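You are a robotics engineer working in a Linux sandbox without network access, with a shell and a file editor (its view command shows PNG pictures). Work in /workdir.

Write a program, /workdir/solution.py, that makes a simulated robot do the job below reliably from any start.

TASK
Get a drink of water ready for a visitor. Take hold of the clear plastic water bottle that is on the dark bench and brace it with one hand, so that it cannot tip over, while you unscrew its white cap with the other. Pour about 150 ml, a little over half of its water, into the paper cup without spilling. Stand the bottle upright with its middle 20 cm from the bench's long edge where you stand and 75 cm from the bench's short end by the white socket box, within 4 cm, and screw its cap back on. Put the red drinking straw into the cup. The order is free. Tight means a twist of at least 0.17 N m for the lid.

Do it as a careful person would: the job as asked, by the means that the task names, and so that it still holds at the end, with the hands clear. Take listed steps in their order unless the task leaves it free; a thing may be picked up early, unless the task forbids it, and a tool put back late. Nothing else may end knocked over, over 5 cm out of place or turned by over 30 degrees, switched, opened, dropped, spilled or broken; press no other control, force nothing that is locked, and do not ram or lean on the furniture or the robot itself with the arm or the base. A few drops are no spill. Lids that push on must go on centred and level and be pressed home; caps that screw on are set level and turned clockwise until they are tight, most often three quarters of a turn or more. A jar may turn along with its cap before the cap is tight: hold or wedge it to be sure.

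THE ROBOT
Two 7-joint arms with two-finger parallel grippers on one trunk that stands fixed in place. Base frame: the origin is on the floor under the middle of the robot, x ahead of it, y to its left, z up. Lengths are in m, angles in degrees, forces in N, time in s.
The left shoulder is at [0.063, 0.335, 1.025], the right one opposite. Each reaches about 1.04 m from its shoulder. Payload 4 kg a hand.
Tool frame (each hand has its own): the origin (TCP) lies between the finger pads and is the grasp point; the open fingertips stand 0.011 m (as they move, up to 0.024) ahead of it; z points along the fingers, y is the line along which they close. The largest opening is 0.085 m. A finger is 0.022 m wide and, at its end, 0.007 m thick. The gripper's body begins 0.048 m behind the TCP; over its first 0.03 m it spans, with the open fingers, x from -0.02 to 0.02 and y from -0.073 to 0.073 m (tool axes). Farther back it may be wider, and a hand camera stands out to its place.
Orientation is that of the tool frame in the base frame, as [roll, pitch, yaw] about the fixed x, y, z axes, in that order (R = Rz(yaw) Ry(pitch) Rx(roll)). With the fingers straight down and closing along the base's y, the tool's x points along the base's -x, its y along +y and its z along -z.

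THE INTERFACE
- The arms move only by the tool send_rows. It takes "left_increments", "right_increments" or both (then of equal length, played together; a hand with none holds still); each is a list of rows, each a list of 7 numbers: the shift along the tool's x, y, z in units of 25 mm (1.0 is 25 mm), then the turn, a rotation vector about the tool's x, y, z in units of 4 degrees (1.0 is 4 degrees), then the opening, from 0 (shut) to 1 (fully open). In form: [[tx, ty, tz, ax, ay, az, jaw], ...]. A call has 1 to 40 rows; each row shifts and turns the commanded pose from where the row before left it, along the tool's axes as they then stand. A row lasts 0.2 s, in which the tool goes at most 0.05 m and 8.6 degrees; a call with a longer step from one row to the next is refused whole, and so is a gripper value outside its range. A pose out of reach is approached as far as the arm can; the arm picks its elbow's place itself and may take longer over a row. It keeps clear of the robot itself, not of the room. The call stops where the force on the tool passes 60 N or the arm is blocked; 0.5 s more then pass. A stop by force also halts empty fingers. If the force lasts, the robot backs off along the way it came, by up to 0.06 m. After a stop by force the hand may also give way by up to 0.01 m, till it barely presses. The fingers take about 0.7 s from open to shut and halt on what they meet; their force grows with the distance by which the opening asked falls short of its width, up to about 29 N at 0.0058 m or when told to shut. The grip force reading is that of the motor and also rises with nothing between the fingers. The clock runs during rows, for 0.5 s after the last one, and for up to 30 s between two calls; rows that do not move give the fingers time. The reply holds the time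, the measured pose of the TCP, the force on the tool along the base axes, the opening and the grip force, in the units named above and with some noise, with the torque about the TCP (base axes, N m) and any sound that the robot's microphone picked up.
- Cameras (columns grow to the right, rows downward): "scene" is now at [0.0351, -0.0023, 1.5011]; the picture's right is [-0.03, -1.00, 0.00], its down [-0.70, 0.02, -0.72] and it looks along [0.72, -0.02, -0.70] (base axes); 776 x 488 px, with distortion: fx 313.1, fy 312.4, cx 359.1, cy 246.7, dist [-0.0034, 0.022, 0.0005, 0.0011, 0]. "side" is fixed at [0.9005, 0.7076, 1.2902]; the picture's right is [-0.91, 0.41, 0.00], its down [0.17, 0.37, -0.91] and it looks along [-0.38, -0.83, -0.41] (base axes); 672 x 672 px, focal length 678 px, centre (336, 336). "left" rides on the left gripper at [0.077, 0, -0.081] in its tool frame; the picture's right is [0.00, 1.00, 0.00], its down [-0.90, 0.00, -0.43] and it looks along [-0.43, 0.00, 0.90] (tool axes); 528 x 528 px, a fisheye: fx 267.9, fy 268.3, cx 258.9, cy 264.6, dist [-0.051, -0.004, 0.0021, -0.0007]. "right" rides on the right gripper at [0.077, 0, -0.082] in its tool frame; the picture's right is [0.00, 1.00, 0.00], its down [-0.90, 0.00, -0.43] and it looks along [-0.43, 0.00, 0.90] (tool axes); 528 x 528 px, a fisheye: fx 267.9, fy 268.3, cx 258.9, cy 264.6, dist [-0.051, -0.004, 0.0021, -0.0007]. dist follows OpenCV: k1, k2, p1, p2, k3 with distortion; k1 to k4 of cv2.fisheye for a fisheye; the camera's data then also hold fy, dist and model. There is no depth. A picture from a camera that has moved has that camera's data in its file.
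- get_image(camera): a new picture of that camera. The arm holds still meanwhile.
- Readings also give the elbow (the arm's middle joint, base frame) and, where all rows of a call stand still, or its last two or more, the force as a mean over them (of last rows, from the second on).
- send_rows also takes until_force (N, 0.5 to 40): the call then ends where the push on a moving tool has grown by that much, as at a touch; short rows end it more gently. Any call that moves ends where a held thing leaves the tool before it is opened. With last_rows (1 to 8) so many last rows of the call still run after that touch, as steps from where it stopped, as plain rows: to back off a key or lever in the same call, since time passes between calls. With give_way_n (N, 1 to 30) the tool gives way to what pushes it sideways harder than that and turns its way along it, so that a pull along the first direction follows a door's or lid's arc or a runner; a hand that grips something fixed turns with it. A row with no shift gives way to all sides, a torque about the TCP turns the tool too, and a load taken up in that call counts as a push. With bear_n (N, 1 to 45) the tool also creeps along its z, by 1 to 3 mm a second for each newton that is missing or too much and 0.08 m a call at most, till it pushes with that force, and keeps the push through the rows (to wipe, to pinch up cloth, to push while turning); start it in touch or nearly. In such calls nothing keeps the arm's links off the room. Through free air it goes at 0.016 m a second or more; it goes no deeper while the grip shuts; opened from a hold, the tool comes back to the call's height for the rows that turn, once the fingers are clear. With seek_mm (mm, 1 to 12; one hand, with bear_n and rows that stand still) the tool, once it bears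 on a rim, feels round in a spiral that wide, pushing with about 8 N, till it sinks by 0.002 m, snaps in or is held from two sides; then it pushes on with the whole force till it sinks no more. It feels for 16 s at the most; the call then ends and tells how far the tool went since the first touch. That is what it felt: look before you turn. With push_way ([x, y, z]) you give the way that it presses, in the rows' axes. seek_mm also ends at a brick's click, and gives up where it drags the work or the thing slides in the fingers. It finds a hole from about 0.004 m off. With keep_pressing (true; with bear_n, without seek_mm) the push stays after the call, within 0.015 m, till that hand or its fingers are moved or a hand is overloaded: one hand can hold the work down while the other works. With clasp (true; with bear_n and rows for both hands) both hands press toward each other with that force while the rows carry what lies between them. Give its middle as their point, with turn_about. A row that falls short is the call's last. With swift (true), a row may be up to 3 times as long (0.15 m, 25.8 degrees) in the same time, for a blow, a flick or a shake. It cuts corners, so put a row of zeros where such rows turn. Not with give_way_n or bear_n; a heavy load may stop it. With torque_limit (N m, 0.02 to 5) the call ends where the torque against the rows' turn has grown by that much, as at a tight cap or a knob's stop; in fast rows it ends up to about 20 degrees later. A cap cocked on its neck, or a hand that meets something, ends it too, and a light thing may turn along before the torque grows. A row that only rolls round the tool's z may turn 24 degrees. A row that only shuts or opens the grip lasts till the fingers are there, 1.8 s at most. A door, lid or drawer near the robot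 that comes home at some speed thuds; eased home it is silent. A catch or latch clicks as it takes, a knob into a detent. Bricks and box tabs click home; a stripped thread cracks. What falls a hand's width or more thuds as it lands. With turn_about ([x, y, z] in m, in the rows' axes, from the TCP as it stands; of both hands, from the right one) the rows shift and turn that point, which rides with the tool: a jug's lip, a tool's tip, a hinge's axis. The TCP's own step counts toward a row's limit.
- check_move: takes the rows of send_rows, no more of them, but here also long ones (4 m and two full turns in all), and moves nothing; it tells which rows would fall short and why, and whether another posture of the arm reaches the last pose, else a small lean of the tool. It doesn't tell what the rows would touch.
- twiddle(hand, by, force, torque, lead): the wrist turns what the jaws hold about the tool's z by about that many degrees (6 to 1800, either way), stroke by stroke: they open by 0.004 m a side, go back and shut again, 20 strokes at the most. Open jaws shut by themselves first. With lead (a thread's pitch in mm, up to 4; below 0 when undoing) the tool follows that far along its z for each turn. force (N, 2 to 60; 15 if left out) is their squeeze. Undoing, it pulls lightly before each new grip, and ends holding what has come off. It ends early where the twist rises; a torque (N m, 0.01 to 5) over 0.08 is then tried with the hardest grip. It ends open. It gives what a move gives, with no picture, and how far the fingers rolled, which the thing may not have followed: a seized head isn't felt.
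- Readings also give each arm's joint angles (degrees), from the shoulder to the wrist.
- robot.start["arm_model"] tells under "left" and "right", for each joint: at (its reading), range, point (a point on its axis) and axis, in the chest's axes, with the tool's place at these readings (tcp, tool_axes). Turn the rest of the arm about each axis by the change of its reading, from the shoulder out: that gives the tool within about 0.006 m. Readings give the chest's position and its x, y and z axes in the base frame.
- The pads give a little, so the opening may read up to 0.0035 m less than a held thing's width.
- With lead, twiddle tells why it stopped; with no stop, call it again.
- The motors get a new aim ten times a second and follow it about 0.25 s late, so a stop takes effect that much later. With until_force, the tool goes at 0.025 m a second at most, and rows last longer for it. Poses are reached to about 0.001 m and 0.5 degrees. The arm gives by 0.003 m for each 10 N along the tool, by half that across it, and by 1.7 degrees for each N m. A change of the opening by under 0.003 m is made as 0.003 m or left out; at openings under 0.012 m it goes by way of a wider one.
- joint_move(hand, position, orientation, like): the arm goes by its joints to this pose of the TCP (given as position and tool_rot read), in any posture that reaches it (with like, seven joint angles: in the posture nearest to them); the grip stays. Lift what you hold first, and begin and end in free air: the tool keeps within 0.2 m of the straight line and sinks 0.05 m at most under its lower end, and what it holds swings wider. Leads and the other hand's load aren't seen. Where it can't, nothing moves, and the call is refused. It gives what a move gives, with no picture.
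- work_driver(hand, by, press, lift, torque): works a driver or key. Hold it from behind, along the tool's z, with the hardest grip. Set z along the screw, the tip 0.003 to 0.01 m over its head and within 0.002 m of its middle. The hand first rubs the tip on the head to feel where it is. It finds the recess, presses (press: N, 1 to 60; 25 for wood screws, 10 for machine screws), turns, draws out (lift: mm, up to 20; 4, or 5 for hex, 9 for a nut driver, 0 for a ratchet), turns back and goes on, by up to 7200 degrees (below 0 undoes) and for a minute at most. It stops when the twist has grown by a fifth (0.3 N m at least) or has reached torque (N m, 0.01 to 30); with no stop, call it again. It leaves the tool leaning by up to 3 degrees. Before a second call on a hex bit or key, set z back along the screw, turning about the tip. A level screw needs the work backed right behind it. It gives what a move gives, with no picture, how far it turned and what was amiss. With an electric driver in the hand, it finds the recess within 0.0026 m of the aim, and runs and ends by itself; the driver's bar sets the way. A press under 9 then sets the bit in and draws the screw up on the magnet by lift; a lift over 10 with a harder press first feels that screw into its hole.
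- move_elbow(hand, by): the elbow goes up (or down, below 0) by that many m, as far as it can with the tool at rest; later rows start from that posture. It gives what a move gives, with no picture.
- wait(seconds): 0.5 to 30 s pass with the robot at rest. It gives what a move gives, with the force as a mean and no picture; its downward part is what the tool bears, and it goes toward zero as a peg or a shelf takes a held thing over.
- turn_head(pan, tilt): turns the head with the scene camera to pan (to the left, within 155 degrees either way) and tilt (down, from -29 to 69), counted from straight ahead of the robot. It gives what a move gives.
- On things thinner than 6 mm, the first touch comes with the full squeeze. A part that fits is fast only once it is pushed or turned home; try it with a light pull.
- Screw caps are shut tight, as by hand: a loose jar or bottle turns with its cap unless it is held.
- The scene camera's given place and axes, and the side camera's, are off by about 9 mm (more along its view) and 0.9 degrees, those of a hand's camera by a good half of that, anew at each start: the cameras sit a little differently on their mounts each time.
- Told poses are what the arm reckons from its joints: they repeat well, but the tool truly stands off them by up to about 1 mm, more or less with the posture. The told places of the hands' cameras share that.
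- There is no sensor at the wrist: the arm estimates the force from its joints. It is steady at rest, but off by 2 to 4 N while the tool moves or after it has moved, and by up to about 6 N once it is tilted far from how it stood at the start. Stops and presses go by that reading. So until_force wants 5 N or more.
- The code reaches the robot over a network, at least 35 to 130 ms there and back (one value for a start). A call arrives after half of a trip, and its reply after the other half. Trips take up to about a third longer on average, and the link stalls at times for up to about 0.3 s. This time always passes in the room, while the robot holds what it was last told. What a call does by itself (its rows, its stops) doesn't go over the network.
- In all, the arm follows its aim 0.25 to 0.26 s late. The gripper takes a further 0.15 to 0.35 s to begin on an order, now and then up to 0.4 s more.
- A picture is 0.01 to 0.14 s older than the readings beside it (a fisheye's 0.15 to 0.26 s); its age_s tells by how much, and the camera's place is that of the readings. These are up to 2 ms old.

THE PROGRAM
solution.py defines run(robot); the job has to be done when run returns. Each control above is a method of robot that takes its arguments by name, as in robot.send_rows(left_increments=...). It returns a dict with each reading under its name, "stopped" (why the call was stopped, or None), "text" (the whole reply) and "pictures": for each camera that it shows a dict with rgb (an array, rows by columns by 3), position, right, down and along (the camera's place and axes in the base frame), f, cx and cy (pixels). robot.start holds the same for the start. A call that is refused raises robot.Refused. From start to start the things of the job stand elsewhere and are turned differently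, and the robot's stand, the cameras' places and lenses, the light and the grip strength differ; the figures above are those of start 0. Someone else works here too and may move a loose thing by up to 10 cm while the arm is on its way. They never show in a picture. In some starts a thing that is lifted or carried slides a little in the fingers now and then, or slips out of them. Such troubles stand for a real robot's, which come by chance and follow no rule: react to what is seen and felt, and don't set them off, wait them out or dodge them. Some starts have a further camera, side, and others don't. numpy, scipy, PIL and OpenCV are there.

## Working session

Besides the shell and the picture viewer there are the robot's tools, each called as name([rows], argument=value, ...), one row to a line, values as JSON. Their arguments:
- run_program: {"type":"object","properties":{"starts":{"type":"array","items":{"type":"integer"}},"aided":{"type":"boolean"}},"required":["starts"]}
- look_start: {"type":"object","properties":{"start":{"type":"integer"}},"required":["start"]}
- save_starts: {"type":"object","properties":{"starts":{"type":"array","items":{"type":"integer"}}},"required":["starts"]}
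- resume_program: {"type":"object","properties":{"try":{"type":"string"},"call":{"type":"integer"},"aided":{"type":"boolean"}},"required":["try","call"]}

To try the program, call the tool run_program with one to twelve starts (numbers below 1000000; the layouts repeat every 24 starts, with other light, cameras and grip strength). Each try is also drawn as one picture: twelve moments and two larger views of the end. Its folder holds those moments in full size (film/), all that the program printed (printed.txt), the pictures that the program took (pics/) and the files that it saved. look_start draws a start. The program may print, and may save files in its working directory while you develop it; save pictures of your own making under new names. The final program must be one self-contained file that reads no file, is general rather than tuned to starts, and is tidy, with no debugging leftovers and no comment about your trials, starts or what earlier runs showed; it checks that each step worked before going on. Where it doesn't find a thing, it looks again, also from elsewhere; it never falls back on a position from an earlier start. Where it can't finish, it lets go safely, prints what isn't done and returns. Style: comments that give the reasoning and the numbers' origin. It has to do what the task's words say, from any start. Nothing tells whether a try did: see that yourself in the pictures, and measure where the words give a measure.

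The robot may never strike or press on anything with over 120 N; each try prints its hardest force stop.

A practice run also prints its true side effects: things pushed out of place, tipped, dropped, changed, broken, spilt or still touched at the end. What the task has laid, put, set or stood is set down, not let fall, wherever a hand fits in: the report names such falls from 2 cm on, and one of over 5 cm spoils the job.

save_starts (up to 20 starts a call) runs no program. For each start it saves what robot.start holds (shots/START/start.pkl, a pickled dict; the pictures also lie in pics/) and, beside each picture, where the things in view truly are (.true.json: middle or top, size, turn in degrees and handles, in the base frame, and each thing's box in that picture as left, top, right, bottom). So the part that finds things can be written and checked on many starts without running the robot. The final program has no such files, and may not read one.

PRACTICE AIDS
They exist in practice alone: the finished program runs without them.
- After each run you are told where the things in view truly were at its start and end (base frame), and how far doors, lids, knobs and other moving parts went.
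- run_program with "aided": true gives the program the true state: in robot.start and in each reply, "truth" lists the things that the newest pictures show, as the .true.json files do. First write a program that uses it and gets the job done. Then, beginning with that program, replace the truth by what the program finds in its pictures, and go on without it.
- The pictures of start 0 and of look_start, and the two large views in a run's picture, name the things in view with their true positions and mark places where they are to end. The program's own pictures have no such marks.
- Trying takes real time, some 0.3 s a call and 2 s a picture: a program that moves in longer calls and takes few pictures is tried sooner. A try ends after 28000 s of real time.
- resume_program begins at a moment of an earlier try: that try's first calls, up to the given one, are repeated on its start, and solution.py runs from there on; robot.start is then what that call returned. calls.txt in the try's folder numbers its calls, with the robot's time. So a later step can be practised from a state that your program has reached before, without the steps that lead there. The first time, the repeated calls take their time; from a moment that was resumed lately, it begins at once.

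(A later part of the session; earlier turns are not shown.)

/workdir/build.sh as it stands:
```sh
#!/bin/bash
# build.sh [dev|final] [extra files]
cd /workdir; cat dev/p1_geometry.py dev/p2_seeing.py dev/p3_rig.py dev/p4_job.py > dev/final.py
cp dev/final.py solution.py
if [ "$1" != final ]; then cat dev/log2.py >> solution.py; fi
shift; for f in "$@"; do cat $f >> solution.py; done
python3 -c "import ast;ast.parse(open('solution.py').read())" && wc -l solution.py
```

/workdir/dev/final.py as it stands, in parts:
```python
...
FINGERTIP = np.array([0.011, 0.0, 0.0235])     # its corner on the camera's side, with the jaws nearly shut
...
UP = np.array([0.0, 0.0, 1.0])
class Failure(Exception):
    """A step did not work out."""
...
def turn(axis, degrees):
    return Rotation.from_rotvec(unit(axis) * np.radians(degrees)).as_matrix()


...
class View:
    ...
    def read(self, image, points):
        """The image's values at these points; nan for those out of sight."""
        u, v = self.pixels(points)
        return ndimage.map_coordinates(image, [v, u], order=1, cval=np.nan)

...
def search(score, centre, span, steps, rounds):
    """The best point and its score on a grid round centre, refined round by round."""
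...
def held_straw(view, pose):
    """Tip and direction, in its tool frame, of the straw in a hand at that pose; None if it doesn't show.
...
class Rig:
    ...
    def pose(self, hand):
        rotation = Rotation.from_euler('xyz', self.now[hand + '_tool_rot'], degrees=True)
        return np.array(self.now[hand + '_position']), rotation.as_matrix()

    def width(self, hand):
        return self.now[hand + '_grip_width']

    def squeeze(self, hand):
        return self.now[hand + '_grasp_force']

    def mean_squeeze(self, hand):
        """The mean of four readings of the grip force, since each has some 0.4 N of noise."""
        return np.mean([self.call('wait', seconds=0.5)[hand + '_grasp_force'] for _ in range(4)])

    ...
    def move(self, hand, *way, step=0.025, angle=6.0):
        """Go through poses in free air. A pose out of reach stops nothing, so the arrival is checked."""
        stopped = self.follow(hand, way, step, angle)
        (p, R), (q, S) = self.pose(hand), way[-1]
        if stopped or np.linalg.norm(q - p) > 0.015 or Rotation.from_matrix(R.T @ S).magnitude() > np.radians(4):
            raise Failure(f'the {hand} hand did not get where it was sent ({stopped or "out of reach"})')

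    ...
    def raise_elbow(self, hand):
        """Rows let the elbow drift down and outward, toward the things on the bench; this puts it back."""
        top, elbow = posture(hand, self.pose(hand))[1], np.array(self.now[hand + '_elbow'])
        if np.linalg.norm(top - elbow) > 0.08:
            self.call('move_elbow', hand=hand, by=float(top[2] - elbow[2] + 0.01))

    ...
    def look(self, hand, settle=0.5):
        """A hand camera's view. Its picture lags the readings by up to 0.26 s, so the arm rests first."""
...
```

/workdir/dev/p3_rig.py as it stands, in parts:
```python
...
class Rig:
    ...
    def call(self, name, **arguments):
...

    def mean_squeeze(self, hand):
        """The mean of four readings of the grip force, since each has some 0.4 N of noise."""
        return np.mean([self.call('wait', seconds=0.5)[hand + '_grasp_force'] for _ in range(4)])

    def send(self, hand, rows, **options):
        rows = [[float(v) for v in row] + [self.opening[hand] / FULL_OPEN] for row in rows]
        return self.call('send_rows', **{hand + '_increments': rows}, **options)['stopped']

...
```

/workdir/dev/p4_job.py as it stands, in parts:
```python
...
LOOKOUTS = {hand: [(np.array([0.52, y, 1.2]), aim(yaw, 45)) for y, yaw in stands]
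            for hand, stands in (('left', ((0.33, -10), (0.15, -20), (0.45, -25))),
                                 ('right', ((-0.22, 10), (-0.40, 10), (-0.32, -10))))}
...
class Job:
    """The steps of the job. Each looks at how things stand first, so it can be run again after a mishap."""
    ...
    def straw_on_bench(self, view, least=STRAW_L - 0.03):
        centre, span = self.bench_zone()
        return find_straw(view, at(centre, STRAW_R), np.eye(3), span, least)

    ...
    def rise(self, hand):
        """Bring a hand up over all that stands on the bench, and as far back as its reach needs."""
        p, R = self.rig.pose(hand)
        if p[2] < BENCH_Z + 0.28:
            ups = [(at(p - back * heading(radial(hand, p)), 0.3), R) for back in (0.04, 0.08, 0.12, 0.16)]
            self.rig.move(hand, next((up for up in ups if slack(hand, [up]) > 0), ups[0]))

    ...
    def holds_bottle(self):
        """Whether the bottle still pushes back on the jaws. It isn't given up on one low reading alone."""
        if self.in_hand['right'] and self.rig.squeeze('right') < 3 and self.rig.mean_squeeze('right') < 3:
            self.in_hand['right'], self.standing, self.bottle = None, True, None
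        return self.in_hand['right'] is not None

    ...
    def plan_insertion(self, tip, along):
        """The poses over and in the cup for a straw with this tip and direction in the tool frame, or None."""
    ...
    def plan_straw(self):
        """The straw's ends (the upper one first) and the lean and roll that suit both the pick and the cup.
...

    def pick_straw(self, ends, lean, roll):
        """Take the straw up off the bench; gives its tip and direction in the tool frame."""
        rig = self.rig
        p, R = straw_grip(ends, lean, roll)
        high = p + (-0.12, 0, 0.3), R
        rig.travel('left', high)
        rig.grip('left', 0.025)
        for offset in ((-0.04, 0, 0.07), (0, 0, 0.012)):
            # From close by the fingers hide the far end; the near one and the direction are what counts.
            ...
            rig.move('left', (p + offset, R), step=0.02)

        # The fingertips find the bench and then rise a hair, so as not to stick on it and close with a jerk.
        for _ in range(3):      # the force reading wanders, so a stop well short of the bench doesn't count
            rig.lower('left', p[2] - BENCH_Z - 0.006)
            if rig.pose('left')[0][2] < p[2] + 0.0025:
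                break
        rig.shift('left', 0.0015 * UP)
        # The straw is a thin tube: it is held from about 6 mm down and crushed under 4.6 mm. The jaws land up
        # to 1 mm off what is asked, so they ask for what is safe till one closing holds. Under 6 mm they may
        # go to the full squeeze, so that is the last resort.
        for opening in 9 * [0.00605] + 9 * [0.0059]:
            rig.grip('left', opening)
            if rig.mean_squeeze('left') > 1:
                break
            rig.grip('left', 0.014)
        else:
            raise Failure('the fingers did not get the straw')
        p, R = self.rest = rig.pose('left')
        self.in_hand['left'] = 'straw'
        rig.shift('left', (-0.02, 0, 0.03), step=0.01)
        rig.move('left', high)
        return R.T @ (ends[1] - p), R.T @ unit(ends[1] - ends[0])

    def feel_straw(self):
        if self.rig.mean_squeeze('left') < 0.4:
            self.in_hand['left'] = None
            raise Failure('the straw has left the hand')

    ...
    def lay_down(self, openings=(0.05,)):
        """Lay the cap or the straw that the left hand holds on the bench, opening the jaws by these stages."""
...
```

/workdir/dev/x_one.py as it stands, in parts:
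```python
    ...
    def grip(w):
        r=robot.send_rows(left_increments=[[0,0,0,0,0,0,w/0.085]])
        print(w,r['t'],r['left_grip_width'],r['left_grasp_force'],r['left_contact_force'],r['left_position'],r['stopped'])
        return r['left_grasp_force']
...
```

```bash
cd /workdir; python3 - <<'EOF'
s=open('dev/p4_job.py').read()
old=s[s.index("        # The straw is a thin tube: it is held from"):s.index("        p, R = self.rest = rig.pose('left')\n        self.in_hand['left'] = 'straw'")]
s=s.replace(old,"        self.pinch_straw()\n")
new='''    def pinch_straw(self):
        """Close on the straw, a thin tube that is held from about 6 mm down and crushed under 4.6 mm.

        The jaws press with 20 N if they meet it a millimetre before the opening asked, as they can when it
        lies askew. So each closing asks only a little less than the narrowest before, which has lined it up.
        They land up to 1 mm off what is asked, so they close again till they hold.
        """
        rig, narrowest = self.rig, 0.01
        for least in 18 * [0.00605] + 12 * [0.0059]:
            rig.grip('left', max(narrowest - 0.0007, least))
            narrowest = min(narrowest, rig.width('left'))
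            if narrowest < 0.007 and rig.mean_squeeze('left') > 1:
                return
            rig.grip('left', 0.014)
        raise Failure('the fingers did not get the straw')

'''
s=s.replace("    def pick_straw(self, ends, lean, roll):",new+"    def pick_straw(self, ends, lean, roll):")
open('dev/p4_job.py','w').write(s)
EOF
cat > dev/x_crush.py <<'EOF'


import time
def _run(robot):
    job=Job(robot); rig=job.rig; rig.opening['left']=0.025
    p0,R=rig.pose('left'); rng=np.random.default_rng(1); c=p0+R@FINGERTIP
    def place(k):
        rig.grip('left',0.025)
        T=turn(UP,5*(k%2)); rig.move('left',(c+T@(p0-c)+0.002*(k%2)*R[:,1],T@R))
        time.sleep(rng.uniform(0,0.1))
    for k in range(1,17):
        place(k); n=NCALL[0]
        job.pinch_straw(); print('staged',k,NCALL[0]-n,rig.width('left'),rig.squeeze('left'))
        if rig.width('left')<0.004: return
    for k in range(1,30):
        place(k); rig.grip('left',0.00605); print('direct',k,rig.width('left'),rig.squeeze('left'))
        if rig.width('left')<0.004: return
EOF
./build.sh dev dev/x_crush.py
```

```text
1434 solution.py
```

resume_program(try="073_start116", call=182)

```text
start 116: the program crashed; ended at 792 s after 430 calls; force stops 0; side effects: none; picture: runs/092_start116/film.png
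truly, at the start (base frame, m): water bottle middle [0.955, -0.125, 0.89], turned 151.0 degrees; paper cup middle [0.774, -0.247, 0.846], turned 120.0 degrees; demo bench top [1.04, 0.09, 0.79], turned -90.0 degrees; drinking straw middle [0.76, 0.137, 0.793], turned 0.0 degrees
truly, at the end (base frame, m): water bottle middle [0.854, 0.149, 0.89], turned -167.0 degrees; paper cup middle [0.774, -0.247, 0.846], turned 120.0 degrees; demo bench top [1.04, 0.09, 0.79], turned -90.0 degrees; drinking straw middle [0.766, 0.138, 0.793], turned -176.0 degrees; lid middle [0.854, 0.149, 0.988], turned 101.0 degrees; flag desk stand middle [0.975, 0.21, 0.806], turned -90.0 degrees; pin block middle [0.98, 0.08, 0.803], turned -90.0 degrees; flag desk stand middle [0.98, 0.3, 0.806], turned -90.0 degrees; locating pin middle [0.998, 0.107, 0.845], turned -90.0 degrees; locating pin middle [0.998, 0.089, 0.845], turned -90.0 degrees; locating pin middle [0.998, 0.071, 0.845], turned -90.0 degrees; locating pin middle [0.998, 0.053, 0.845], turned -90.0 degrees; hex key middle [0.97, -0.03, 0.792], turned -10.0 degrees; kitchen scale tare button middle [1.094, 0.045, 0.809], slid to -0.0 (shut 0.0, open 0.002); bolt middle [1.115, 0.315, 0.803], turned 0.0 degrees; parts bin middle [1.115, 0.3, 0.822], turned -90.0 degrees
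truly, parts that move: kitchen scale tare button slides from 0 (shut) to 2 (open) mm: -0 at the start, -0 to -0 on the way, -0 at the end
staged 1 13 0.0063 1.4
staged 2 15 0.0056 2.5
staged 3 49 0.0059 1.8
staged 4 49 0.0059 1.1
staged 5 29 0.0059 1.8
staged 6 19 0.0056 1.5
staged 7 57 0.0063 1.0
staged 8 25 0.0056 2.0
staged 9 37 0.0059 2.1
staged 10 55 0.0063 1.2
Traceback (most recent call last):
  File "solution.py", line 1414, in run
    try: _run(robot)
         ~~~~^^^^^^^
  File "solution.py", line 1430, in _run
    job.pinch_straw(); print('staged',k,NCALL[0]-n,rig.width('left'),rig.squeeze('left'))
    ~~~~~~~~~~~~~~~^^
  File "solution.py", line 1202, in pinch_straw
    raise Failure('the fingers did not get the straw')
<run_path>.Failure: the fingers did not get the straw
```

```bash
cd /workdir; awk '/pinch_straw/{for(i=1;i<=NF;i++) if($i=="w" && $(i+1)<0.012) printf "%.1f(%s) ", $(i+1)*1000,$(i+2)} !/pinch_straw/{printf "\n%s %s %s %s ", $5,$6,$7,$8}' runs/092_start116/log.txt | grep "("
```

```text
[0.7651, 0.1894, 0.8177] q 8.5(0.0) 6.7(0.0) 6.3(1.0) 
[0.7616, 0.1898, 0.8167] q 8.5(0.0) 7.0(0.0) 6.3(0.5) 5.6(2.7) 
[0.7653, 0.1893, 0.8172] q 10.0(0.0) 10.0(0.0) 10.0(0.1) 10.0(0.1) 10.0(0.0) 10.0(0.0) 10.0(0.1) 10.0(0.0) 10.0(0.0) 10.0(0.2) 10.0(0.1) 10.0(0.1) 9.6(0.1) 9.6(0.1) 9.2(0.0) 8.9(0.0) 7.8(0.1) 7.8(0.1) 7.0(0.1) 6.7(0.0) 5.9(1.0) 
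[0.7618, 0.1894, 0.8177] q 10.0(0.0) 10.0(0.0) 10.0(0.1) 10.0(0.0) 10.0(0.1) 10.0(0.1) 10.0(0.1) 10.0(0.0) 10.0(0.1) 10.0(0.1) 10.0(0.0) 10.0(0.2) 10.0(0.1) 9.6(0.1) 9.6(0.2) 9.2(0.0) 8.9(0.1) 7.8(0.1) 7.0(0.0) 6.7(0.2) 5.9(1.8) 
[0.7653, 0.1891, 0.8168] q 10.0(0.0) 10.0(0.0) 10.0(0.2) 10.0(0.0) 9.6(0.1) 9.6(0.0) 9.2(0.0) 8.5(0.0) 7.0(0.0) 6.7(0.0) 5.9(1.6) 
[0.7621, 0.1903, 0.8165] q 10.0(0.1) 8.9(0.1) 8.1(0.0) 7.0(0.1) 6.7(0.0) 5.6(1.4) 
[0.7646, 0.189, 0.8175] q 10.0(0.1) 10.0(0.0) 10.0(0.0) 10.0(0.0) 10.0(0.0) 10.0(0.0) 10.0(0.0) 10.0(0.1) 10.0(0.2) 10.0(0.0) 10.0(0.1) 10.0(0.1) 10.0(0.1) 10.0(0.0) 10.0(0.1) 10.0(0.1) 10.0(0.1) 9.6(0.0) 9.6(0.0) 9.2(0.1) 8.5(0.1) 8.9(0.0) 7.0(0.1) 6.7(0.0) 6.3(1.0) 
[0.7631, 0.1899, 0.8175] q 8.5(0.0) 8.9(0.2) 7.8(0.0) 7.0(0.0) 6.3(0.2) 6.3(0.0) 5.6(2.5) 
[0.7653, 0.1888, 0.8171] q 10.0(0.0) 10.0(0.0) 10.0(0.1) 10.0(0.0) 10.0(0.0) 10.0(0.2) 10.0(0.1) 10.0(0.0) 9.6(0.1) 9.6(0.1) 9.2(0.0) 8.5(0.0) 7.0(0.1) 6.7(0.2) 5.9(1.5) 
[0.7627, 0.1892, 0.8174] q 10.0(0.1) 10.0(0.1) 10.0(0.1) 10.0(0.0) 10.0(0.0) 10.0(0.1) 10.0(0.0) 10.0(0.2) 10.0(0.1) 10.0(0.1) 10.0(0.0) 10.0(0.0) 10.0(0.1) 10.0(0.0) 10.0(0.1) 10.0(0.0) 9.6(0.0) 9.6(0.0) 9.2(0.0) 8.9(0.0) 7.8(0.1) 7.0(0.0) 6.7(0.0) 6.3(1.4) 
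[0.7644, 0.1891, 0.8168] q 10.0(0.2) 10.0(0.0) 10.0(0.1) 10.0(0.0) 10.0(0.0) 10.0(0.2) 10.0(0.0) 10.0(0.0) 10.0(0.0) 10.0(0.0) 10.0(0.1) 10.0(0.2) 10.0(0.0) 10.0(0.0) 10.0(0.0) 10.0(0.0) 10.0(0.1) 10.0(0.1) 10.0(0.0) 10.0(0.1) 10.0(0.0) 10.0(0.0) 10.0(0.1) 10.0(0.0) 10.0(0.1) 10.0(0.0) 10.0(0.0) 10.0(0.0) 10.0(0.1) 10.0(0.1) 
```

```bash
cd /workdir; python3 - <<'EOF'
s=open('dev/p4_job.py').read()
old=s[s.index("    def pinch_straw(self):"):s.index("    def pick_straw(self, ends, lean, roll):")]
new='''    def pinch_straw(self):
        """Close on the straw, a thin tube that is held from about 6 mm down and crushed under 4.6 mm.

        The jaws press with 20 N if they meet it a millimetre before the opening asked, as they can while
        it lies askew, so the first closings only line it up. They land up to 1 mm off what is asked, and
        so they close again till they hold.
        """
        for opening in [0.0078, 0.007, 0.0064, 0.0064] + 9 * [0.00605] + 9 * [0.0059]:
            self.rig.grip('left', opening)
            if self.rig.width('left') < 0.0066 and self.rig.mean_squeeze('left') > 1:
                return
            self.rig.grip('left', 0.014)
        raise Failure('the fingers did not get the straw')

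'''
s=s.replace(old,new)
open('dev/p4_job.py','w').write(s)
EOF
sed -i 's/range(1,17)/range(1,13)/' dev/x_crush.py; ./build.sh dev dev/x_crush.py
```

```text
1432 solution.py
```

resume_program(try="073_start116", call=182)

```text
start 116: the program ran to its end; ended at 658 s after 313 calls; force stops 0; side effects: straw is still touched; picture: runs/093_start116/film.png
truly, at the start (base frame, m): water bottle middle [0.955, -0.125, 0.89], turned 151.0 degrees; paper cup middle [0.774, -0.247, 0.846], turned 120.0 degrees; demo bench top [1.04, 0.09, 0.79], turned -90.0 degrees; drinking straw middle [0.76, 0.137, 0.793], turned 0.0 degrees
truly, at the end (base frame, m): water bottle middle [0.854, 0.149, 0.89], turned -167.0 degrees; paper cup middle [0.774, -0.247, 0.846], turned 120.0 degrees; demo bench top [1.04, 0.09, 0.79], turned -90.0 degrees; drinking straw middle [0.766, 0.138, 0.793], turned 1.0 degrees; lid middle [0.854, 0.149, 0.988], turned 101.0 degrees; flag desk stand middle [0.975, 0.21, 0.806], turned -90.0 degrees; pin block middle [0.98, 0.08, 0.803], turned -90.0 degrees; flag desk stand middle [0.98, 0.3, 0.806], turned -90.0 degrees; locating pin middle [0.998, 0.107, 0.845], turned -90.0 degrees; locating pin middle [0.998, 0.089, 0.845], turned -90.0 degrees; locating pin middle [0.998, 0.071, 0.845], turned -90.0 degrees; locating pin middle [0.998, 0.053, 0.845], turned -90.0 degrees; hex key middle [0.97, -0.03, 0.792], turned -10.0 degrees; kitchen scale tare button middle [1.094, 0.045, 0.809], slid to -0.0 (shut 0.0, open 0.002); bolt middle [1.115, 0.315, 0.803], turned 0.0 degrees; parts bin middle [1.115, 0.3, 0.822], turned -90.0 degrees
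truly, parts that move: kitchen scale tare button slides from 0 (shut) to 2 (open) mm: -0 at the start, -0 to -0 on the way, -0 at the end
staged 1 17 0.0059 2.0
staged 2 41 0.0056 2.4
staged 3 9 0.0063 1.3
staged 4 21 0.0056 3.0
staged 5 7 0.0063 1.2
staged 6 23 0.0059 3.3
staged 7 9 0.0063 1.3
staged 8 9 0.0059 1.3
staged 9 15 0.0059 1.8
staged 10 7 0.0081 0.1
staged 11 9 0.0056 1.5
staged 12 35 0.0056 1.0
direct 1 0.0059 0.4
direct 2 0.0059 0.0
direct 3 0.0063 0.0
direct 4 0.0067 0.0
direct 5 0.0059 1.4
direct 6 0.0059 0.1
direct 7 0.0059 0.6
direct 8 0.0063 0.1
direct 9 0.0067 0.1
direct 10 0.0056 0.6
direct 11 0.0059 0.4
direct 12 0.0059 0.0
direct 13 0.0063 0.0
direct 14 0.0067 0.0
direct 15 0.0059 2.7
direct 16 0.0059 0.0
direct 17 0.0063 0.4
direct 18 0.0063 0.0
direct 19 0.0067 0.1
direct 20 0.0059 0.0
direct 21 0.0063 0.1
direct 22 0.0063 0.1
direct 23 0.0067 0.0
direct 24 0.0059 0.1
direct 25 0.0059 0.3
direct 26 0.0059 0.2
direct 27 0.0063 0.1
direct 28 0.0067 0.0
direct 29 0.0059 0.0
```

```bash
cd /workdir; awk '/pinch_straw/{for(i=1;i<=NF;i++) if($i=="w" && $(i+1)<0.012) printf "%.1f(%s) ", $(i+1)*1000,$(i+2)} !/pinch_straw/{printf "\n%s %s %s %s %s ", $1,$5,$6,$7,$8}' runs/093_start116/log.txt | grep "("; grep -n -B3 -A8 " w 0.0081" runs/093_start116/log.txt | cut -c1-160 | head -60
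```

```text
2 [0.7644, 0.1895, 0.8177] q 8.5(0.0) 6.7(0.1) 6.3(1.0) 6.7(0.0) 5.9(1.9) 
21 [0.7627, 0.1891, 0.8171] q 8.1(0.0) 6.3(0.8) 6.3(0.7) 7.0(0.0) 6.3(0.0) 6.7(0.1) 6.3(0.0) 6.3(0.2) 5.6(2.6) 
64 [0.7648, 0.1892, 0.8173] q 8.1(0.0) 8.1(0.0) 6.3(1.3) 
75 [0.7624, 0.1903, 0.8168] q 8.5(0.1) 6.7(0.0) 6.3(1.0) 6.3(0.8) 5.6(3.5) 
98 [0.7649, 0.1896, 0.8172] q 8.1(0.1) 6.3(0.9) 
107 [0.7625, 0.1891, 0.8168] q 8.5(0.2) 7.0(0.1) 6.3(0.9) 7.0(0.1) 6.3(0.7) 5.9(3.1) 
132 [0.7639, 0.1887, 0.8171] q 8.1(0.0) 8.1(0.0) 6.3(1.2) 
143 [0.7631, 0.1902, 0.8175] q 8.5(0.1) 6.7(0.1) 5.9(1.2) 
154 [0.7645, 0.1897, 0.8174] q 8.1(0.0) 6.3(0.5) 6.7(0.1) 5.9(2.0) 
171 [0.7629, 0.1892, 0.8169] q 8.1(0.1) 5.9(4.6) 
180 [0.7645, 0.1893, 0.8175] q 7.8(0.1) 7.8(0.0) 5.6(1.6) 
191 [0.7629, 0.1885, 0.8176] q 8.1(0.1) 8.1(0.0) 5.9(0.5) 5.9(0.0) 5.9(0.1) 6.3(0.0) 6.7(0.0) 5.6(1.2) 
11- 15 335.1 send_ l pinch_straw [0.7644, 0.1894, 0.8179] q [1, 68, 1, 38, -27, 74, -88] F [-0.4, -0.3, -0.4] w 0.0059 1.9 
12- 20 340.7 send_ l  [0.7644, 0.1894, 0.8179] q [1, 68, 1, 38, -27, 74, -88] F [-0.4, -0.5, -0.5] w 0.0248 0.0 
13- 21 341.6 send_ l  [0.7627, 0.1891, 0.8171] q [1, 70, 1, 32, -26, 79, -85] F [1.0, 0.1, 1.0] w 0.0248 0.1 
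14: 22 342.8 send_ l pinch_straw [0.7623, 0.1893, 0.8168] q [1, 70, 1, 32, -26, 79, -85] F [1.2, 0.4, -0.3] w 0.0081 0.0 
15- 23 344.0 send_ l pinch_straw [0.7624, 0.1893, 0.8168] q [1, 70, 1, 32, -26, 79, -85] F [1.5, 0.4, -0.3] w 0.0141 0.0 
16- 24 345.1 send_ l pinch_straw [0.7623, 0.1893, 0.8167] q [1, 70, 1, 32, -26, 79, -85] F [1.5, 0.4, -0.3] w 0.0063 0.8 
17- 29 350.6 send_ l pinch_straw [0.7624, 0.1893, 0.8168] q [1, 70, 1, 32, -26, 79, -85] F [1.4, 0.6, -0.4] w 0.0141 0.0 
18- 30 351.8 send_ l pinch_straw [0.7623, 0.1893, 0.8168] q [1, 70, 1, 32, -26, 79, -85] F [1.4, 0.3, -0.5] w 0.0063 0.7 
19- 35 357.1 send_ l pinch_straw [0.7624, 0.1893, 0.8168] q [1, 70, 1, 32, -26, 79, -85] F [1.5, 0.4, -0.4] w 0.0144 0.0 
20- 36 358.1 send_ l pinch_straw [0.7624, 0.1893, 0.8168] q [1, 70, 1, 32, -26, 79, -85] F [1.3, 0.5, -0.4] w 0.007 0.0 
21- 37 359.3 send_ l pinch_straw [0.7623, 0.1893, 0.8168] q [1, 70, 1, 32, -26, 79, -85] F [1.4, 0.4, -0.4] w 0.0141 0.0 
22- 38 360.4 send_ l pinch_straw [0.7624, 0.1893, 0.8167] q [1, 70, 1, 32, -26, 79, -85] F [1.4, 0.5, -0.5] w 0.0063 0.0 
--
30- 58 382.1 send_ l pinch_straw [0.7624, 0.1893, 0.8168] q [1, 70, 1, 32, -26, 79, -85] F [1.3, 0.5, -0.3] w 0.0056 2.6 
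31- 63 387.4 send_ l  [0.7624, 0.1893, 0.8168] q [1, 70, 1, 32, -26, 79, -85] F [1.3, 0.5, -0.4] w 0.0248 0.0 
32- 64 388.2 send_ l  [0.7648, 0.1892, 0.8173] q [1, 68, 1, 37, -27, 74, -88] F [-0.1, 0.4, -0.9] w 0.0248 0.0 
33: 65 389.5 send_ l pinch_straw [0.7651, 0.1891, 0.8178] q [1, 68, 1, 37, -27, 74, -88] F [0.3, 0.0, -0.6] w 0.0081 0.0 
34- 66 390.7 send_ l pinch_straw [0.7651, 0.1891, 0.8178] q [1, 68, 1, 37, -27, 74, -88] F [0.3, -0.2, -0.6] w 0.0141 0.0 
35: 67 391.8 send_ l pinch_straw [0.7651, 0.1891, 0.8178] q [1, 68, 1, 37, -27, 74, -88] F [0.3, -0.1, -0.7] w 0.0081 0.0 
36- 68 393.0 send_ l pinch_straw [0.7651, 0.1891, 0.8178] q [1, 68, 1, 37, -27, 74, -88] F [0.2, 0.0, -0.7] w 0.0141 0.0 
37- 69 394.1 send_ l pinch_straw [0.7651, 0.1891, 0.8178] q [1, 68, 1, 37, -27, 74, -88] F [0.3, -0.2, -0.5] w 0.0063 1.3 
38- 74 399.5 send_ l  [0.7651, 0.1891, 0.8178] q [1, 68, 1, 37, -27, 74, -88] F [0.3, 0.1, -0.6] w 0.0252 0.1 
39- 75 400.2 send_ l  [0.7624, 0.1903, 0.8168] q [1, 70, 0, 33, -26, 78, -85] F [1.1, -1.3, -0.2] w 0.0252 0.2 
40- 76 401.5 send_ l pinch_straw [0.7623, 0.1901, 0.8168] q [1, 70, 1, 33, -26, 78, -85] F [1.0, -1.5, 0.4] w 0.0085 0.1 
41- 77 402.6 send_ l pinch_straw [0.7623, 0.1901, 0.8168] q [1, 70, 1, 33, -26, 78, -85] F [1.0, -1.1, 0.0] w 0.0144 0.1 
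42- 78 403.8 send_ l pinch_straw [0.7623, 0.19, 0.8167] q [1, 70, 1, 33, -26, 78, -85] F [0.8, -1.4, 0.2] w 0.0067 0.0 
43- 79 404.9 send_ l pinch_straw [0.7623, 0.19, 0.8168] q [1, 70, 1, 33, -26, 78, -85] F [1.0, -1.4, 0.2] w 0.0141 0.1 
--
48- 92 418.8 send_ l pinch_straw [0.7623, 0.1901, 0.8167] q [1, 70, 1, 33, -26, 78, -85] F [1.2, -1.2, 0.1] w 0.0056 3.5 
49- 97 424.1 send_ l  [0.7624, 0.19, 0.8167] q [1, 70, 1, 33, -26, 78, -85] F [0.8, -1.3, 0.1] w 0.0248 0.1 
50- 98 424.9 send_ l  [0.7649, 0.1896, 0.8172] q [1, 68, 1, 37, -27, 74, -88] F [0.8, -0.7, -1.2] w 0.0248 0.1 
51: 99 426.3 send_ l pinch_straw [0.765, 0.1897, 0.8175] q [1, 68, 1, 37, -27, 74, -88] F [0.7, -0.8, -1.3] w 0.0081 0.1 
52-100 427.4 send_ l pinch_straw [0.765, 0.1897, 0.8175] q [1, 68, 1, 37, -27, 74, -88] F [0.8, -0.7, -1.2] w 0.0141 0.0 
53-101 428.6 send_ l pinch_straw [0.765, 0.1897, 0.8175] q [1, 68, 1, 37, -27, 74, -88] F [0.8, -0.9, -1.0] w 0.0063 0.9 
54-106 434.0 send_ l  [0.765, 0.1897, 0.8175] q [1, 68, 1, 37, -27, 74, -88] F [0.5, -0.8, -1.2] w 0.0252 0.0 
55-107 434.8 send_ l  [0.7625, 0.1891, 0.8168] q [1, 70, 1, 33, -26, 78, -85] F [-0.4, -0.1, -1.8] w 0.0252 0.1 
56-108 436.0 send_ l pinch_straw [0.7626, 0.189, 0.8169] q [1, 70, 1, 33, -26, 78, -85] F [-0.4, 0.0, -1.9] w 0.0085 0.2 
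57-109 437.1 send_ l pinch_straw [0.7626, 0.1891, 0.8169] q [1, 70, 1, 33, -26, 78, -85] F [-0.4, -0.1, -1.9] w 0.0137 0.1 
58-110 438.3 send_ l pinch_straw [0.7626, 0.1891, 0.8168] q [1, 70, 1, 33, -26, 78, -85] F [-0.2, 0.1, -1.9] w 0.007 0.1 
59-111 439.4 send_ l pinch_straw [0.7626, 0.1891, 0.8169] q [1, 70, 1, 33, -26, 78, -85] F [-0.3, 0.0, -1.9] w 0.0141 0.0 
--
66-126 455.7 send_ l pinch_straw [0.7626, 0.189, 0.8169] q [1, 70, 1, 33, -26, 78, -85] F [-0.4, -0.2, -2.1] w 0.0059 3.1 
67-131 461.1 send_ l  [0.7626, 0.1891, 0.8169] q [1, 70, 1, 33, -26, 78, -85] F [-0.4, -0.2, -1.9] w 0.0248 0.0 
68-132 461.9 send_ l  [0.7639, 0.1887, 0.8171] q [1, 68, 1, 37, -27, 74, -88] F [0.7, 0.3, -1.1] w 0.0248 0.1 
69:133 463.1 send_ l pinch_straw [0.7639, 0.1887, 0.8174] q [1, 68, 1, 37, -27, 74, -88] F [0.7, 0.3, -1.1] w 0.0081 0.0 
70-134 464.2 send_ l pinch_straw [0.7639, 0.1888, 0.8174] q [1, 68, 1, 37, -27, 74, -88] F [0.6, 0.3, -1.1] w 0.0141 0.0 
71:135 465.4 send_ l pinch_straw [0.7639, 0.1888, 0.8174] q [1, 68, 1, 37, -27, 74, -88] F [0.8, 0.2, -1.0] w 0.0081 0.0 
72-136 466.4 send_ l pinch_straw [0.7639, 0.1888, 0.8174] q [1, 68, 1, 37, -27, 74, -88] F [0.7, 0.1, -1.1] w 0.0141 0.1 
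73-137 467.5 send_ l pinch_straw [0.7639, 0.1888, 0.8174] q [1, 68, 1, 37, -27, 74, -88] F [0.7, 0.1, -1.2] w 0.0063 1.2 
74-142 472.9 send_ l  [0.7639, 0.1888, 0.8174] q [1, 68, 1, 37, -27, 74, -88] F [0.5, 0.3, -1.1] w 0.0252 0.0 
75-143 473.7 send_ l  [0.7631, 0.1902, 0.8175] q [1, 70, 0, 32, -26, 78, -85] F [0.7, 0.3, -0.2] w 0.0252 0.0 
76-144 474.9 send_ l pinch_straw [0.763, 0.1897, 0.8167] q [1, 70, 0, 32, -26, 78, -85] F [0.6, -0.1, 0.1] w 0.0085 0.1 
77-145 476.0 send_ l pinch_straw [0.763, 0.1897, 0.8167] q [1, 70, 0, 32, -26, 78, -85] F [0.5, -0.2, 0.2] w 0.0144 0.0 
78-146 477.2 send_ l pinch_straw [0.763, 0.1897, 0.8167] q [1, 70, 0, 32, -26, 78, -85] F [0.4, -0.1, 0.2] w 0.0067 0.1 
79-147 478.3 send_ l pinch_straw [0.763, 0.1897, 0.8167] q [1, 70, 0, 32, -26, 78, -85] F [0.5, -0.1, 0.2] w 0.0137 0.1 
80-148 479.5 send_ l pinch_straw [0.763, 0.1897, 0.8167] q [1, 70, 0, 32, -26, 78, -85] F [0.5, -0.2, 0.1] w 0.0059 1.2 
81-153 484.9 send_ l  [0.763, 0.1897, 0.8167] q [1, 70, 0, 32, -26, 78, -85] F [0.6, -0.1, 0.2] w 0.0248 0.1 
82-154 485.6 send_ l  [0.7645, 0.1897, 0.8174] q [1, 68, 1, 37, -27, 74, -88] F [1.6, 1.3, -0.4] w 0.0248 0.1 
83:155 486.8 send_ l pinch_straw [0.7645, 0.1897, 0.8178] q [1, 68, 1, 37, -27, 74, -88] F [1.3, 1.1, 0.0] w 0.0081 0.0 
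84-156 487.9 send_ l pinch_straw [0.7645, 0.1897, 0.8177] q [1, 68, 1, 37, -27, 74, -88] F [1.2, 1.0, 0.0] w 0.0141 0.0 
```

```bash
cd /workdir; python3 - <<'EOF'
import glob,re
import numpy as np
out=[]
for f in sorted(glob.glob('/workdir/runs/*/log.txt')):
    cur=[]
    for l in open(f):
        m=re.search(r'send_ l (pick_straw|insert_straw) \[([\d.]+), ([-\d.]+), ([\d.]+)\].* w ([\d.]+) ([-\d.]+)',l)
        if m and float(m[5])<0.008 and float(m[4])>0.83: cur.append((float(m[5]),float(m[6])))
        elif 'held_straw' in l and cur: cur.append(l.strip()[13:])
        elif m and cur:
            F=[c for c in cur if isinstance(c,tuple)]
            out.append((np.mean([c[1] for c in F]),f.split('/')[3],F[0][0],len(F),[c for c in cur if isinstance(c,str)][:1])); cur=[]
out.sort()
print(len(out))
for o in out[:22]: print('%.2f'%o[0],*o[1:])
print('...')
for o in out[-8:]: print('%.2f'%o[0],*o[1:])
EOF
```

```text
93
0.64 017_start53 0.0065 5 ['(([-0.1434,  0.    ,  0.0901]), ([-0.9047,  0.    ,  0.4261]))']
0.96 029_start26 0.0061 5 ['(([-0.1464,  0.    ,  0.0976]), ([-0.9047,  0.    ,  0.4261]))']
0.98 020_start62 0.006 5 ['(([-0.146 ,  0.    ,  0.0938]), ([-0.903 ,  0.    ,  0.4296]))']
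1.02 016_start21 0.0061 5 ['(([-0.1464,  0.    ,  0.093 ]), ([-0.9079,  0.    ,  0.4191]))']
1.06 035_start215 0.0059 5 ['(([-0.1435,  0.    ,  0.0943]), ([-0.9079,  0.    ,  0.4191]))']
1.06 035_start217 0.006 5 ['(([-0.1473,  0.    ,  0.0909]), ([-0.9096,  0.    ,  0.4156]))']
1.08 029_start25 0.006 5 ['(([-0.1399,  0.    ,  0.0926]), ([-0.9063,  0.    ,  0.4226]))']
1.08 034_start209 0.0059 5 ['(([-0.1405,  0.    ,  0.0913]), ([-0.9096,  0.    ,  0.4156]))']
1.12 035_start216 0.0059 5 ['(([-0.1452,  0.    ,  0.0956]), ([-0.903 ,  0.    ,  0.4296]))']
1.12 016_start22 0.006 5 ['(([-0.1457,  0.    ,  0.0944]), ([-0.9079,  0.    ,  0.4191]))']
1.20 054_start220 0.006 5 ['(([-0.145 ,  0.    ,  0.0911]), ([-0.9096,  0.    ,  0.4156]))']
1.24 029_start24 0.006 5 ['(([-0.1442,  0.    ,  0.0929]), ([-0.9079,  0.    ,  0.4191]))']
1.26 035_start220 0.006 5 ['(([-0.1449,  0.    ,  0.0913]), ([-0.9079,  0.    ,  0.4191]))']
1.30 079_start163 0.0061 5 ['(([-0.1436,  0.    ,  0.0941]), ([-0.9096,  0.    ,  0.4156]))']
1.32 043_start215 0.0059 5 ['(([-0.1415,  0.    ,  0.0939]), ([-0.9079,  0.    ,  0.4191]))']
1.36 017_start55 0.0057 5 ['(([-0.1502,  0.    ,  0.0942]), ([-0.9096,  0.    ,  0.4156]))']
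1.36 042_start209 0.0059 5 ['(([-0.1421,  0.    ,  0.0927]), ([-0.9079,  0.    ,  0.4191]))']
1.38 016_start20 0.0057 5 ['(([-0.1427,  0.    ,  0.0915]), ([-0.9079,  0.    ,  0.4191]))']
1.40 029_start27 0.0056 5 ['(([-0.1418,  0.    ,  0.0933]), ([-0.9047,  0.    ,  0.4261]))']
1.42 020_start65 0.006 5 ['(([-0.1449,  0.    ,  0.0915]), ([-0.9063,  0.    ,  0.4226]))']
1.42 042_start214 0.0059 5 ['(([-0.146,  0.   ,  0.094]), ([-0.8996,  0.    ,  0.4366]))']
1.50 032_start48 0.0056 2 []
...
2.96 016_start23 0.0055 5 ['(([-0.1482,  0.    ,  0.0938]), ([-0.9096,  0.    ,  0.4156]))']
3.04 017_start51 0.0058 5 ['(([-0.1418,  0.    ,  0.0933]), ([-0.9063,  0.    ,  0.4226]))']
3.04 034_start202 0.0056 5 ['(([-0.1416,  0.    ,  0.0892]), ([-0.9013,  0.    ,  0.4331]))']
3.36 034_start201 0.0056 5 ['(([-0.1422,  0.    ,  0.0876]), ([-0.9096,  0.    ,  0.4156]))']
3.40 016_start18 0.0056 5 ['(([-0.1463,  0.    ,  0.0885]), ([-0.9063,  0.    ,  0.4226]))']
3.60 042_start201 0.0056 5 ['(([-0.1416,  0.    ,  0.089 ]), ([-0.9063,  0.    ,  0.4226]))']
18.48 017_start60 0.0023 5 ['(([-0.1398,  0.    ,  0.0928]), ([-0.9047,  0.    ,  0.4261]))']
27.52 043_start200 0.0024 5 ['(([-0.1343,  0.    ,  0.0997]), ([-0.8708,  0.    ,  0.4916]))']
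```

```bash
cd /workdir; python3 - <<'EOF'
import glob,re,collections
c=collections.Counter()
for f in sorted(glob.glob('/workdir/runs/*/log.txt')):
    for l in open(f):
        m=re.search(r'send_ l (pick_straw|pinch_straw) .* w ([\d.]+) ([-\d.]+)',l)
        if m and 0.012<float(m[2])<0.03: c[float(m[3])]+=1
print(sorted(c.items()))
s=open('dev/p4_job.py').read()
old=s[s.index("    def pinch_straw(self):"):s.index("    def pick_straw(self, ends, lean, roll):")]
new='''    def pinch_straw(self):
        """Close on the straw, a thin tube that the pads meet at about 6.6 mm and crush under 4.6 mm.

        Asked for a millimetre less than they meet, the jaws press with 20 N, so they ask for as much as
        will do; the first closing only lines the straw up. They land up to 1 mm off what is asked, and so
        they close again till they hold. Half a newton is plenty for a straw of a gram or two.
        """
        rig = self.rig
        for opening in [0.0078] + 8 * [0.0065] + 8 * [0.0063] + 8 * [0.006]:
            rig.grip('left', opening)
            if rig.width('left') < 0.0066 and np.mean(list(rig.squeezes('left', 8))) > 0.5:
                return
            rig.grip('left', 0.014)
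        raise Failure('the fingers did not get the straw')

'''
s=s.replace(old,new)
s=s.replace("""        if self.rig.mean_squeeze('left') < 0.4:
""","""        if all(force < 0.35 for force in self.rig.squeezes('left', 12)):    # empty jaws read 0.3 N at the most
""")
s=s.replace("self.rig.squeeze('right') < 3 and self.rig.mean_squeeze('right') < 3:","self.rig.squeeze('right') < 3 and np.mean(list(self.rig.squeezes('right', 4))) < 3:")
open('dev/p4_job.py','w').write(s)
s=open('dev/p3_rig.py').read()
old=s[s.index("    def mean_squeeze"):s.index("    def send(")]
new='''    def squeezes(self, hand, count):
        """So many new readings of the grip force, one by one; in touch, each has some 0.4 N of noise."""
        return (self.call('wait', seconds=0.5)[hand + '_grasp_force'] for _ in range(count))

'''
s=s.replace(old,new)
open('dev/p3_rig.py','w').write(s)
EOF
grep -n "mean_squeeze\|squeezes" dev/p*.py; cat dev/x_res115.py; python3 dev/getcal.py runs/073_start116 2>&1 | tail -3; cat dev/getcal.py
```

```text
[(0.0, 424), (0.1, 392), (0.2, 48), (0.3, 13), (0.4, 7), (0.5, 7), (0.6, 4), (0.7, 1), (0.9, 1)]
dev/p1_geometry.py:41:# squeezes it with about 10 N, three times its weight, where shut jaws would crush it.
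dev/p3_rig.py:31:    def squeezes(self, hand, count):
dev/p4_job.py:187:        if self.in_hand['right'] and self.rig.squeeze('right') < 3 and np.mean(list(self.rig.squeezes('right', 4))) < 3:
dev/p4_job.py:644:            if rig.width('left') < 0.0066 and np.mean(list(rig.squeezes('left', 8))) > 0.5:
dev/p4_job.py:681:        if all(force < 0.35 for force in self.rig.squeezes('left', 12)):    # empty jaws read 0.3 N at the most

def _run(robot):
    job=Job(robot); rig=job.rig
    print(robot.start['stopped'])
    job.edge,job.end=0.612,-0.595; job.cup=np.array([0.638,-0.305]); job.straw=np.array([[0.71,0.25,0.7935],[0.71,0.025,0.7935]])
    rig.cameras={h:[np.array(c) for c in CALS[h]] for h in CALS}
    rig.opening['right']=HOLD; job.in_hand['right']='bottle'; job.bottle=rig.pose('right')[0][:2]; job.standing=False
    job.grip_reading=(0.089,0.5)
    rig.opening['left']=0.0; job.in_hand['left']='cap'; job.capped=False; job.rest=job.cap_place()
    mend=lambda: attempt(job.recover,'recovering',3)
    mend()
    for step in (job.pour,job.close_bottle,job.stand_bottle): attempt(step,step.__name__,6,mend)
    rig.look('left')
    j=json.load(open(f'{d}/pics/{n}_{h}.json')); j['rgb']=cv2.imread(f'{d}/pics/{n}_{h}.png')[...,::-1].copy()
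                ~~~~^^^^^^^^^^^^^^^^^^^^^^^^^^
FileNotFoundError: [Errno 2] No such file or directory: '/workdir/runs/runs/073_start116/pics/006_left.json'
from lab import *
import json
def frompng(d,n,h):
    j=json.load(open(f'{d}/pics/{n}_{h}.json')); j['rgb']=cv2.imread(f'{d}/pics/{n}_{h}.png')[...,::-1].copy()
    A=np.array([j['right'],j['down'],j['along']]); B=unit(np.array([[0,1,0],[-0.9,0,-0.43],[-0.43,0,0.9]]))
    R=Rotation.from_matrix(A.T@B).as_matrix()
    return j,(np.array(j['position'])-R@np.array([0.077,0,-0.0815]),R)
if __name__=='__main__':
    d='/workdir/runs/'+sys.argv[1]
    print('\nCALS=',{h:[np.round(np.float64(c),4).tolist() for c in calibrate(*frompng(d,n,h))[:2]] for n,h in (('006','left'),('008','right'))})
```

```bash
cd /workdir; python3 - <<'EOF'
import glob,re,collections
c=collections.Counter(); d=collections.Counter()
for f in sorted(glob.glob('/workdir/runs/*/log.txt')):
    for l in open(f):
        m=re.search(r'send_ l (\w*) \[([\d.]+), ([-\d.]+), ([\d.]+)\].* w ([\d.]+) ([-\d.]+)',l)
        if m and 0.012<float(m[5])<0.027 and m[1] in('pick_straw','pinch_straw') and float(m[6])>0.25: d[(round(float(m[4]),2),'stopped' in l,round(float(m[5]),3))]+=1
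        if m and float(m[4])>1.05 and 0.04<float(m[5]): c[float(m[6])]+=1
print(sorted(c.items())); print(d)
EOF
python3 dev/getcal.py 073_start116; grep -n "0.005[0-9] \|0.006[0-9] " runs/087_start116/log.txt | tail -150 | awk '{for(i=1;i<=NF;i++) if($i=="w") print $(i+2)}' | sort | uniq -c
```

```text
[(0.0, 135), (0.1, 130), (0.2, 13), (3.3, 1)]
Counter({(0.82, True, 0.025): 18, (0.82, False, 0.014): 8, (0.82, True, 0.026): 3, (0.82, False, 0.013): 1, (1.11, False, 0.025): 1, (0.82, True, 0.012): 1, (0.81, True, 0.025): 1})

CALS= {'left': [[-0.0054, -0.0014, -0.0043], [0.9593, 1.0041, 1.0398]], 'right': [[0.0022, 0.0052, -0.0064], [0.9667, 0.9997, 1.036]]}
     61 0.0
     79 0.1
     10 0.2
```

```bash
cd /workdir; sed -i 's/# empty jaws read 0.3 N at the most/# empty jaws read under 0.3 N/' dev/p4_job.py; cat > dev/x_weak.py <<'EOF'

CALS= {'left': [[-0.0054, -0.0014, -0.0043], [0.9593, 1.0041, 1.0398]], 'right': [[0.0022, 0.0052, -0.0064], [0.9667, 0.9997, 1.036]]}
def weak(self):
    rig=self.rig
    for k,opening in enumerate([0.0078]+30*[0.0065]):
        rig.grip('left', opening)
        if rig.width('left') < 0.0069:
            f=np.mean(list(rig.squeezes('left', 8)))
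            if 0.25<f<0.75: print('held',k,rig.width('left'),round(f,2),end=' '); return
        rig.grip('left', 0.014)
    raise Failure('none')
Job.pinch_straw=weak
def _run(robot):
    job=Job(robot); rig=job.rig; rig.opening['left']=0.025
    job.edge,job.end=0.665,-0.595; job.cup=np.array([0.774,-0.247]); job.bottle=np.array([0.854,0.149])
    rig.cameras={h:[np.array(c) for c in CALS[h]] for h in CALS}
    job.rise('left'); rig.move('left',LOOKOUTS['left'][0])
    for k in range(8):
        job.straw=job.straw_on_bench(rig.look('left'))
        tip,along=job.pick_straw(*job.plan_straw())
        over,inside=job.plan_insertion(tip,along)
        rig.move('left',over); rig.raise_elbow('left')
        seen=held_straw(rig.look('right'),rig.pose('left'))
        print(tip,along,seen,[*rig.squeezes('left',4)])
        job.lay_down(); rig.move('left',LOOKOUTS['left'][0])
EOF
./build.sh dev dev/x_weak.py
```

```text
1441 solution.py
```

resume_program(try="073_start116", call=182)

```text
start 116: the program ran to its end; ended at 1181 s after 606 calls; force stops 0; side effects: none; picture: runs/094_start116/film.png
truly, at the start (base frame, m): water bottle middle [0.955, -0.125, 0.89], turned 151.0 degrees; paper cup middle [0.774, -0.247, 0.846], turned 120.0 degrees; demo bench top [1.04, 0.09, 0.79], turned -90.0 degrees; drinking straw middle [0.76, 0.137, 0.793], turned 0.0 degrees
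truly, at the end (base frame, m): water bottle middle [0.854, 0.149, 0.89], turned -167.0 degrees; paper cup middle [0.774, -0.247, 0.846], turned 120.0 degrees; demo bench top [1.04, 0.09, 0.79], turned -90.0 degrees; drinking straw middle [0.776, 0.14, 0.793], turned -5.0 degrees; small checkered flag middle [0.984, -0.527, 0.937], turned 90.0 degrees; lid middle [0.854, 0.149, 0.988], turned 101.0 degrees
truly, parts that move: kitchen scale tare button slides from 0 (shut) to 2 (open) mm: -0 at the start, -0 to -0 on the way, -0 at the end; button slides from 0 (shut) to 2 (open) mm: -0 at the start, -0 to -0 on the way, -0 at the end
held 2 0.0063 0.51 [-0.1386  0.0011  0.0921] [-0.9033  0.0031  0.4289] (array([-0.1402,  0.    ,  0.092 ]), array([-0.9047,  0.    ,  0.4261])) [0.1, 0.7, 0.5, 0.2]
held 12 0.0063 0.66 [-0.1392 -0.0013  0.092 ] [-0.9048 -0.0046  0.4258] (array([-0.1407,  0.    ,  0.0909]), array([-0.9079,  0.    ,  0.4191])) [0.6, 1.2, 0.8, 1.4]
held 6 0.0063 0.6 [-0.1396 -0.0011  0.0914] [-0.907  -0.0014  0.421 ] (array([-0.1409,  0.    ,  0.0905]), array([-0.9096,  0.    ,  0.4156])) [0.7, 0.9, 0.3, 0.4]
held 5 0.0063 0.32 [-0.1391 -0.0008  0.0925] [-0.9041 -0.0016  0.4274] (array([-0.1404,  0.    ,  0.0916]), array([-0.9063,  0.    ,  0.4226])) [0.1, 0.5, 0.6, 0.4]
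held 8 0.0063 0.61 [-0.1392 -0.0005  0.0914] [-0.9063  0.0019  0.4226] (array([-0.1429,  0.    ,  0.0909]), array([-0.9112,  0.    ,  0.412 ])) [0.6, 0.2, 0.9, 0.3]
held 3 0.0063 0.38 [-0.1387 -0.0013  0.0921] [-0.9041 -0.0043  0.4274] (array([-0.1406,  0.    ,  0.0911]), array([-0.9096,  0.    ,  0.4156])) [0.7, 0.4, 0.8, 0.6]
held 8 0.0063 0.43 [-0.1396 -0.0008  0.091 ] [-0.9078 -0.0022  0.4194] (array([-0.1411,  0.    ,  0.0901]), array([-0.9112,  0.    ,  0.412 ])) [0.5, 0.7, 0.1, 0.1]
held 2 0.0063 0.41 [-0.1391  0.0016  0.0919] [-0.9033  0.0034  0.4289] (array([-0.1425,  0.    ,  0.0919]), array([-0.9063,  0.    ,  0.4226])) [0.1, 0.4, 0.9, 0.4]
```

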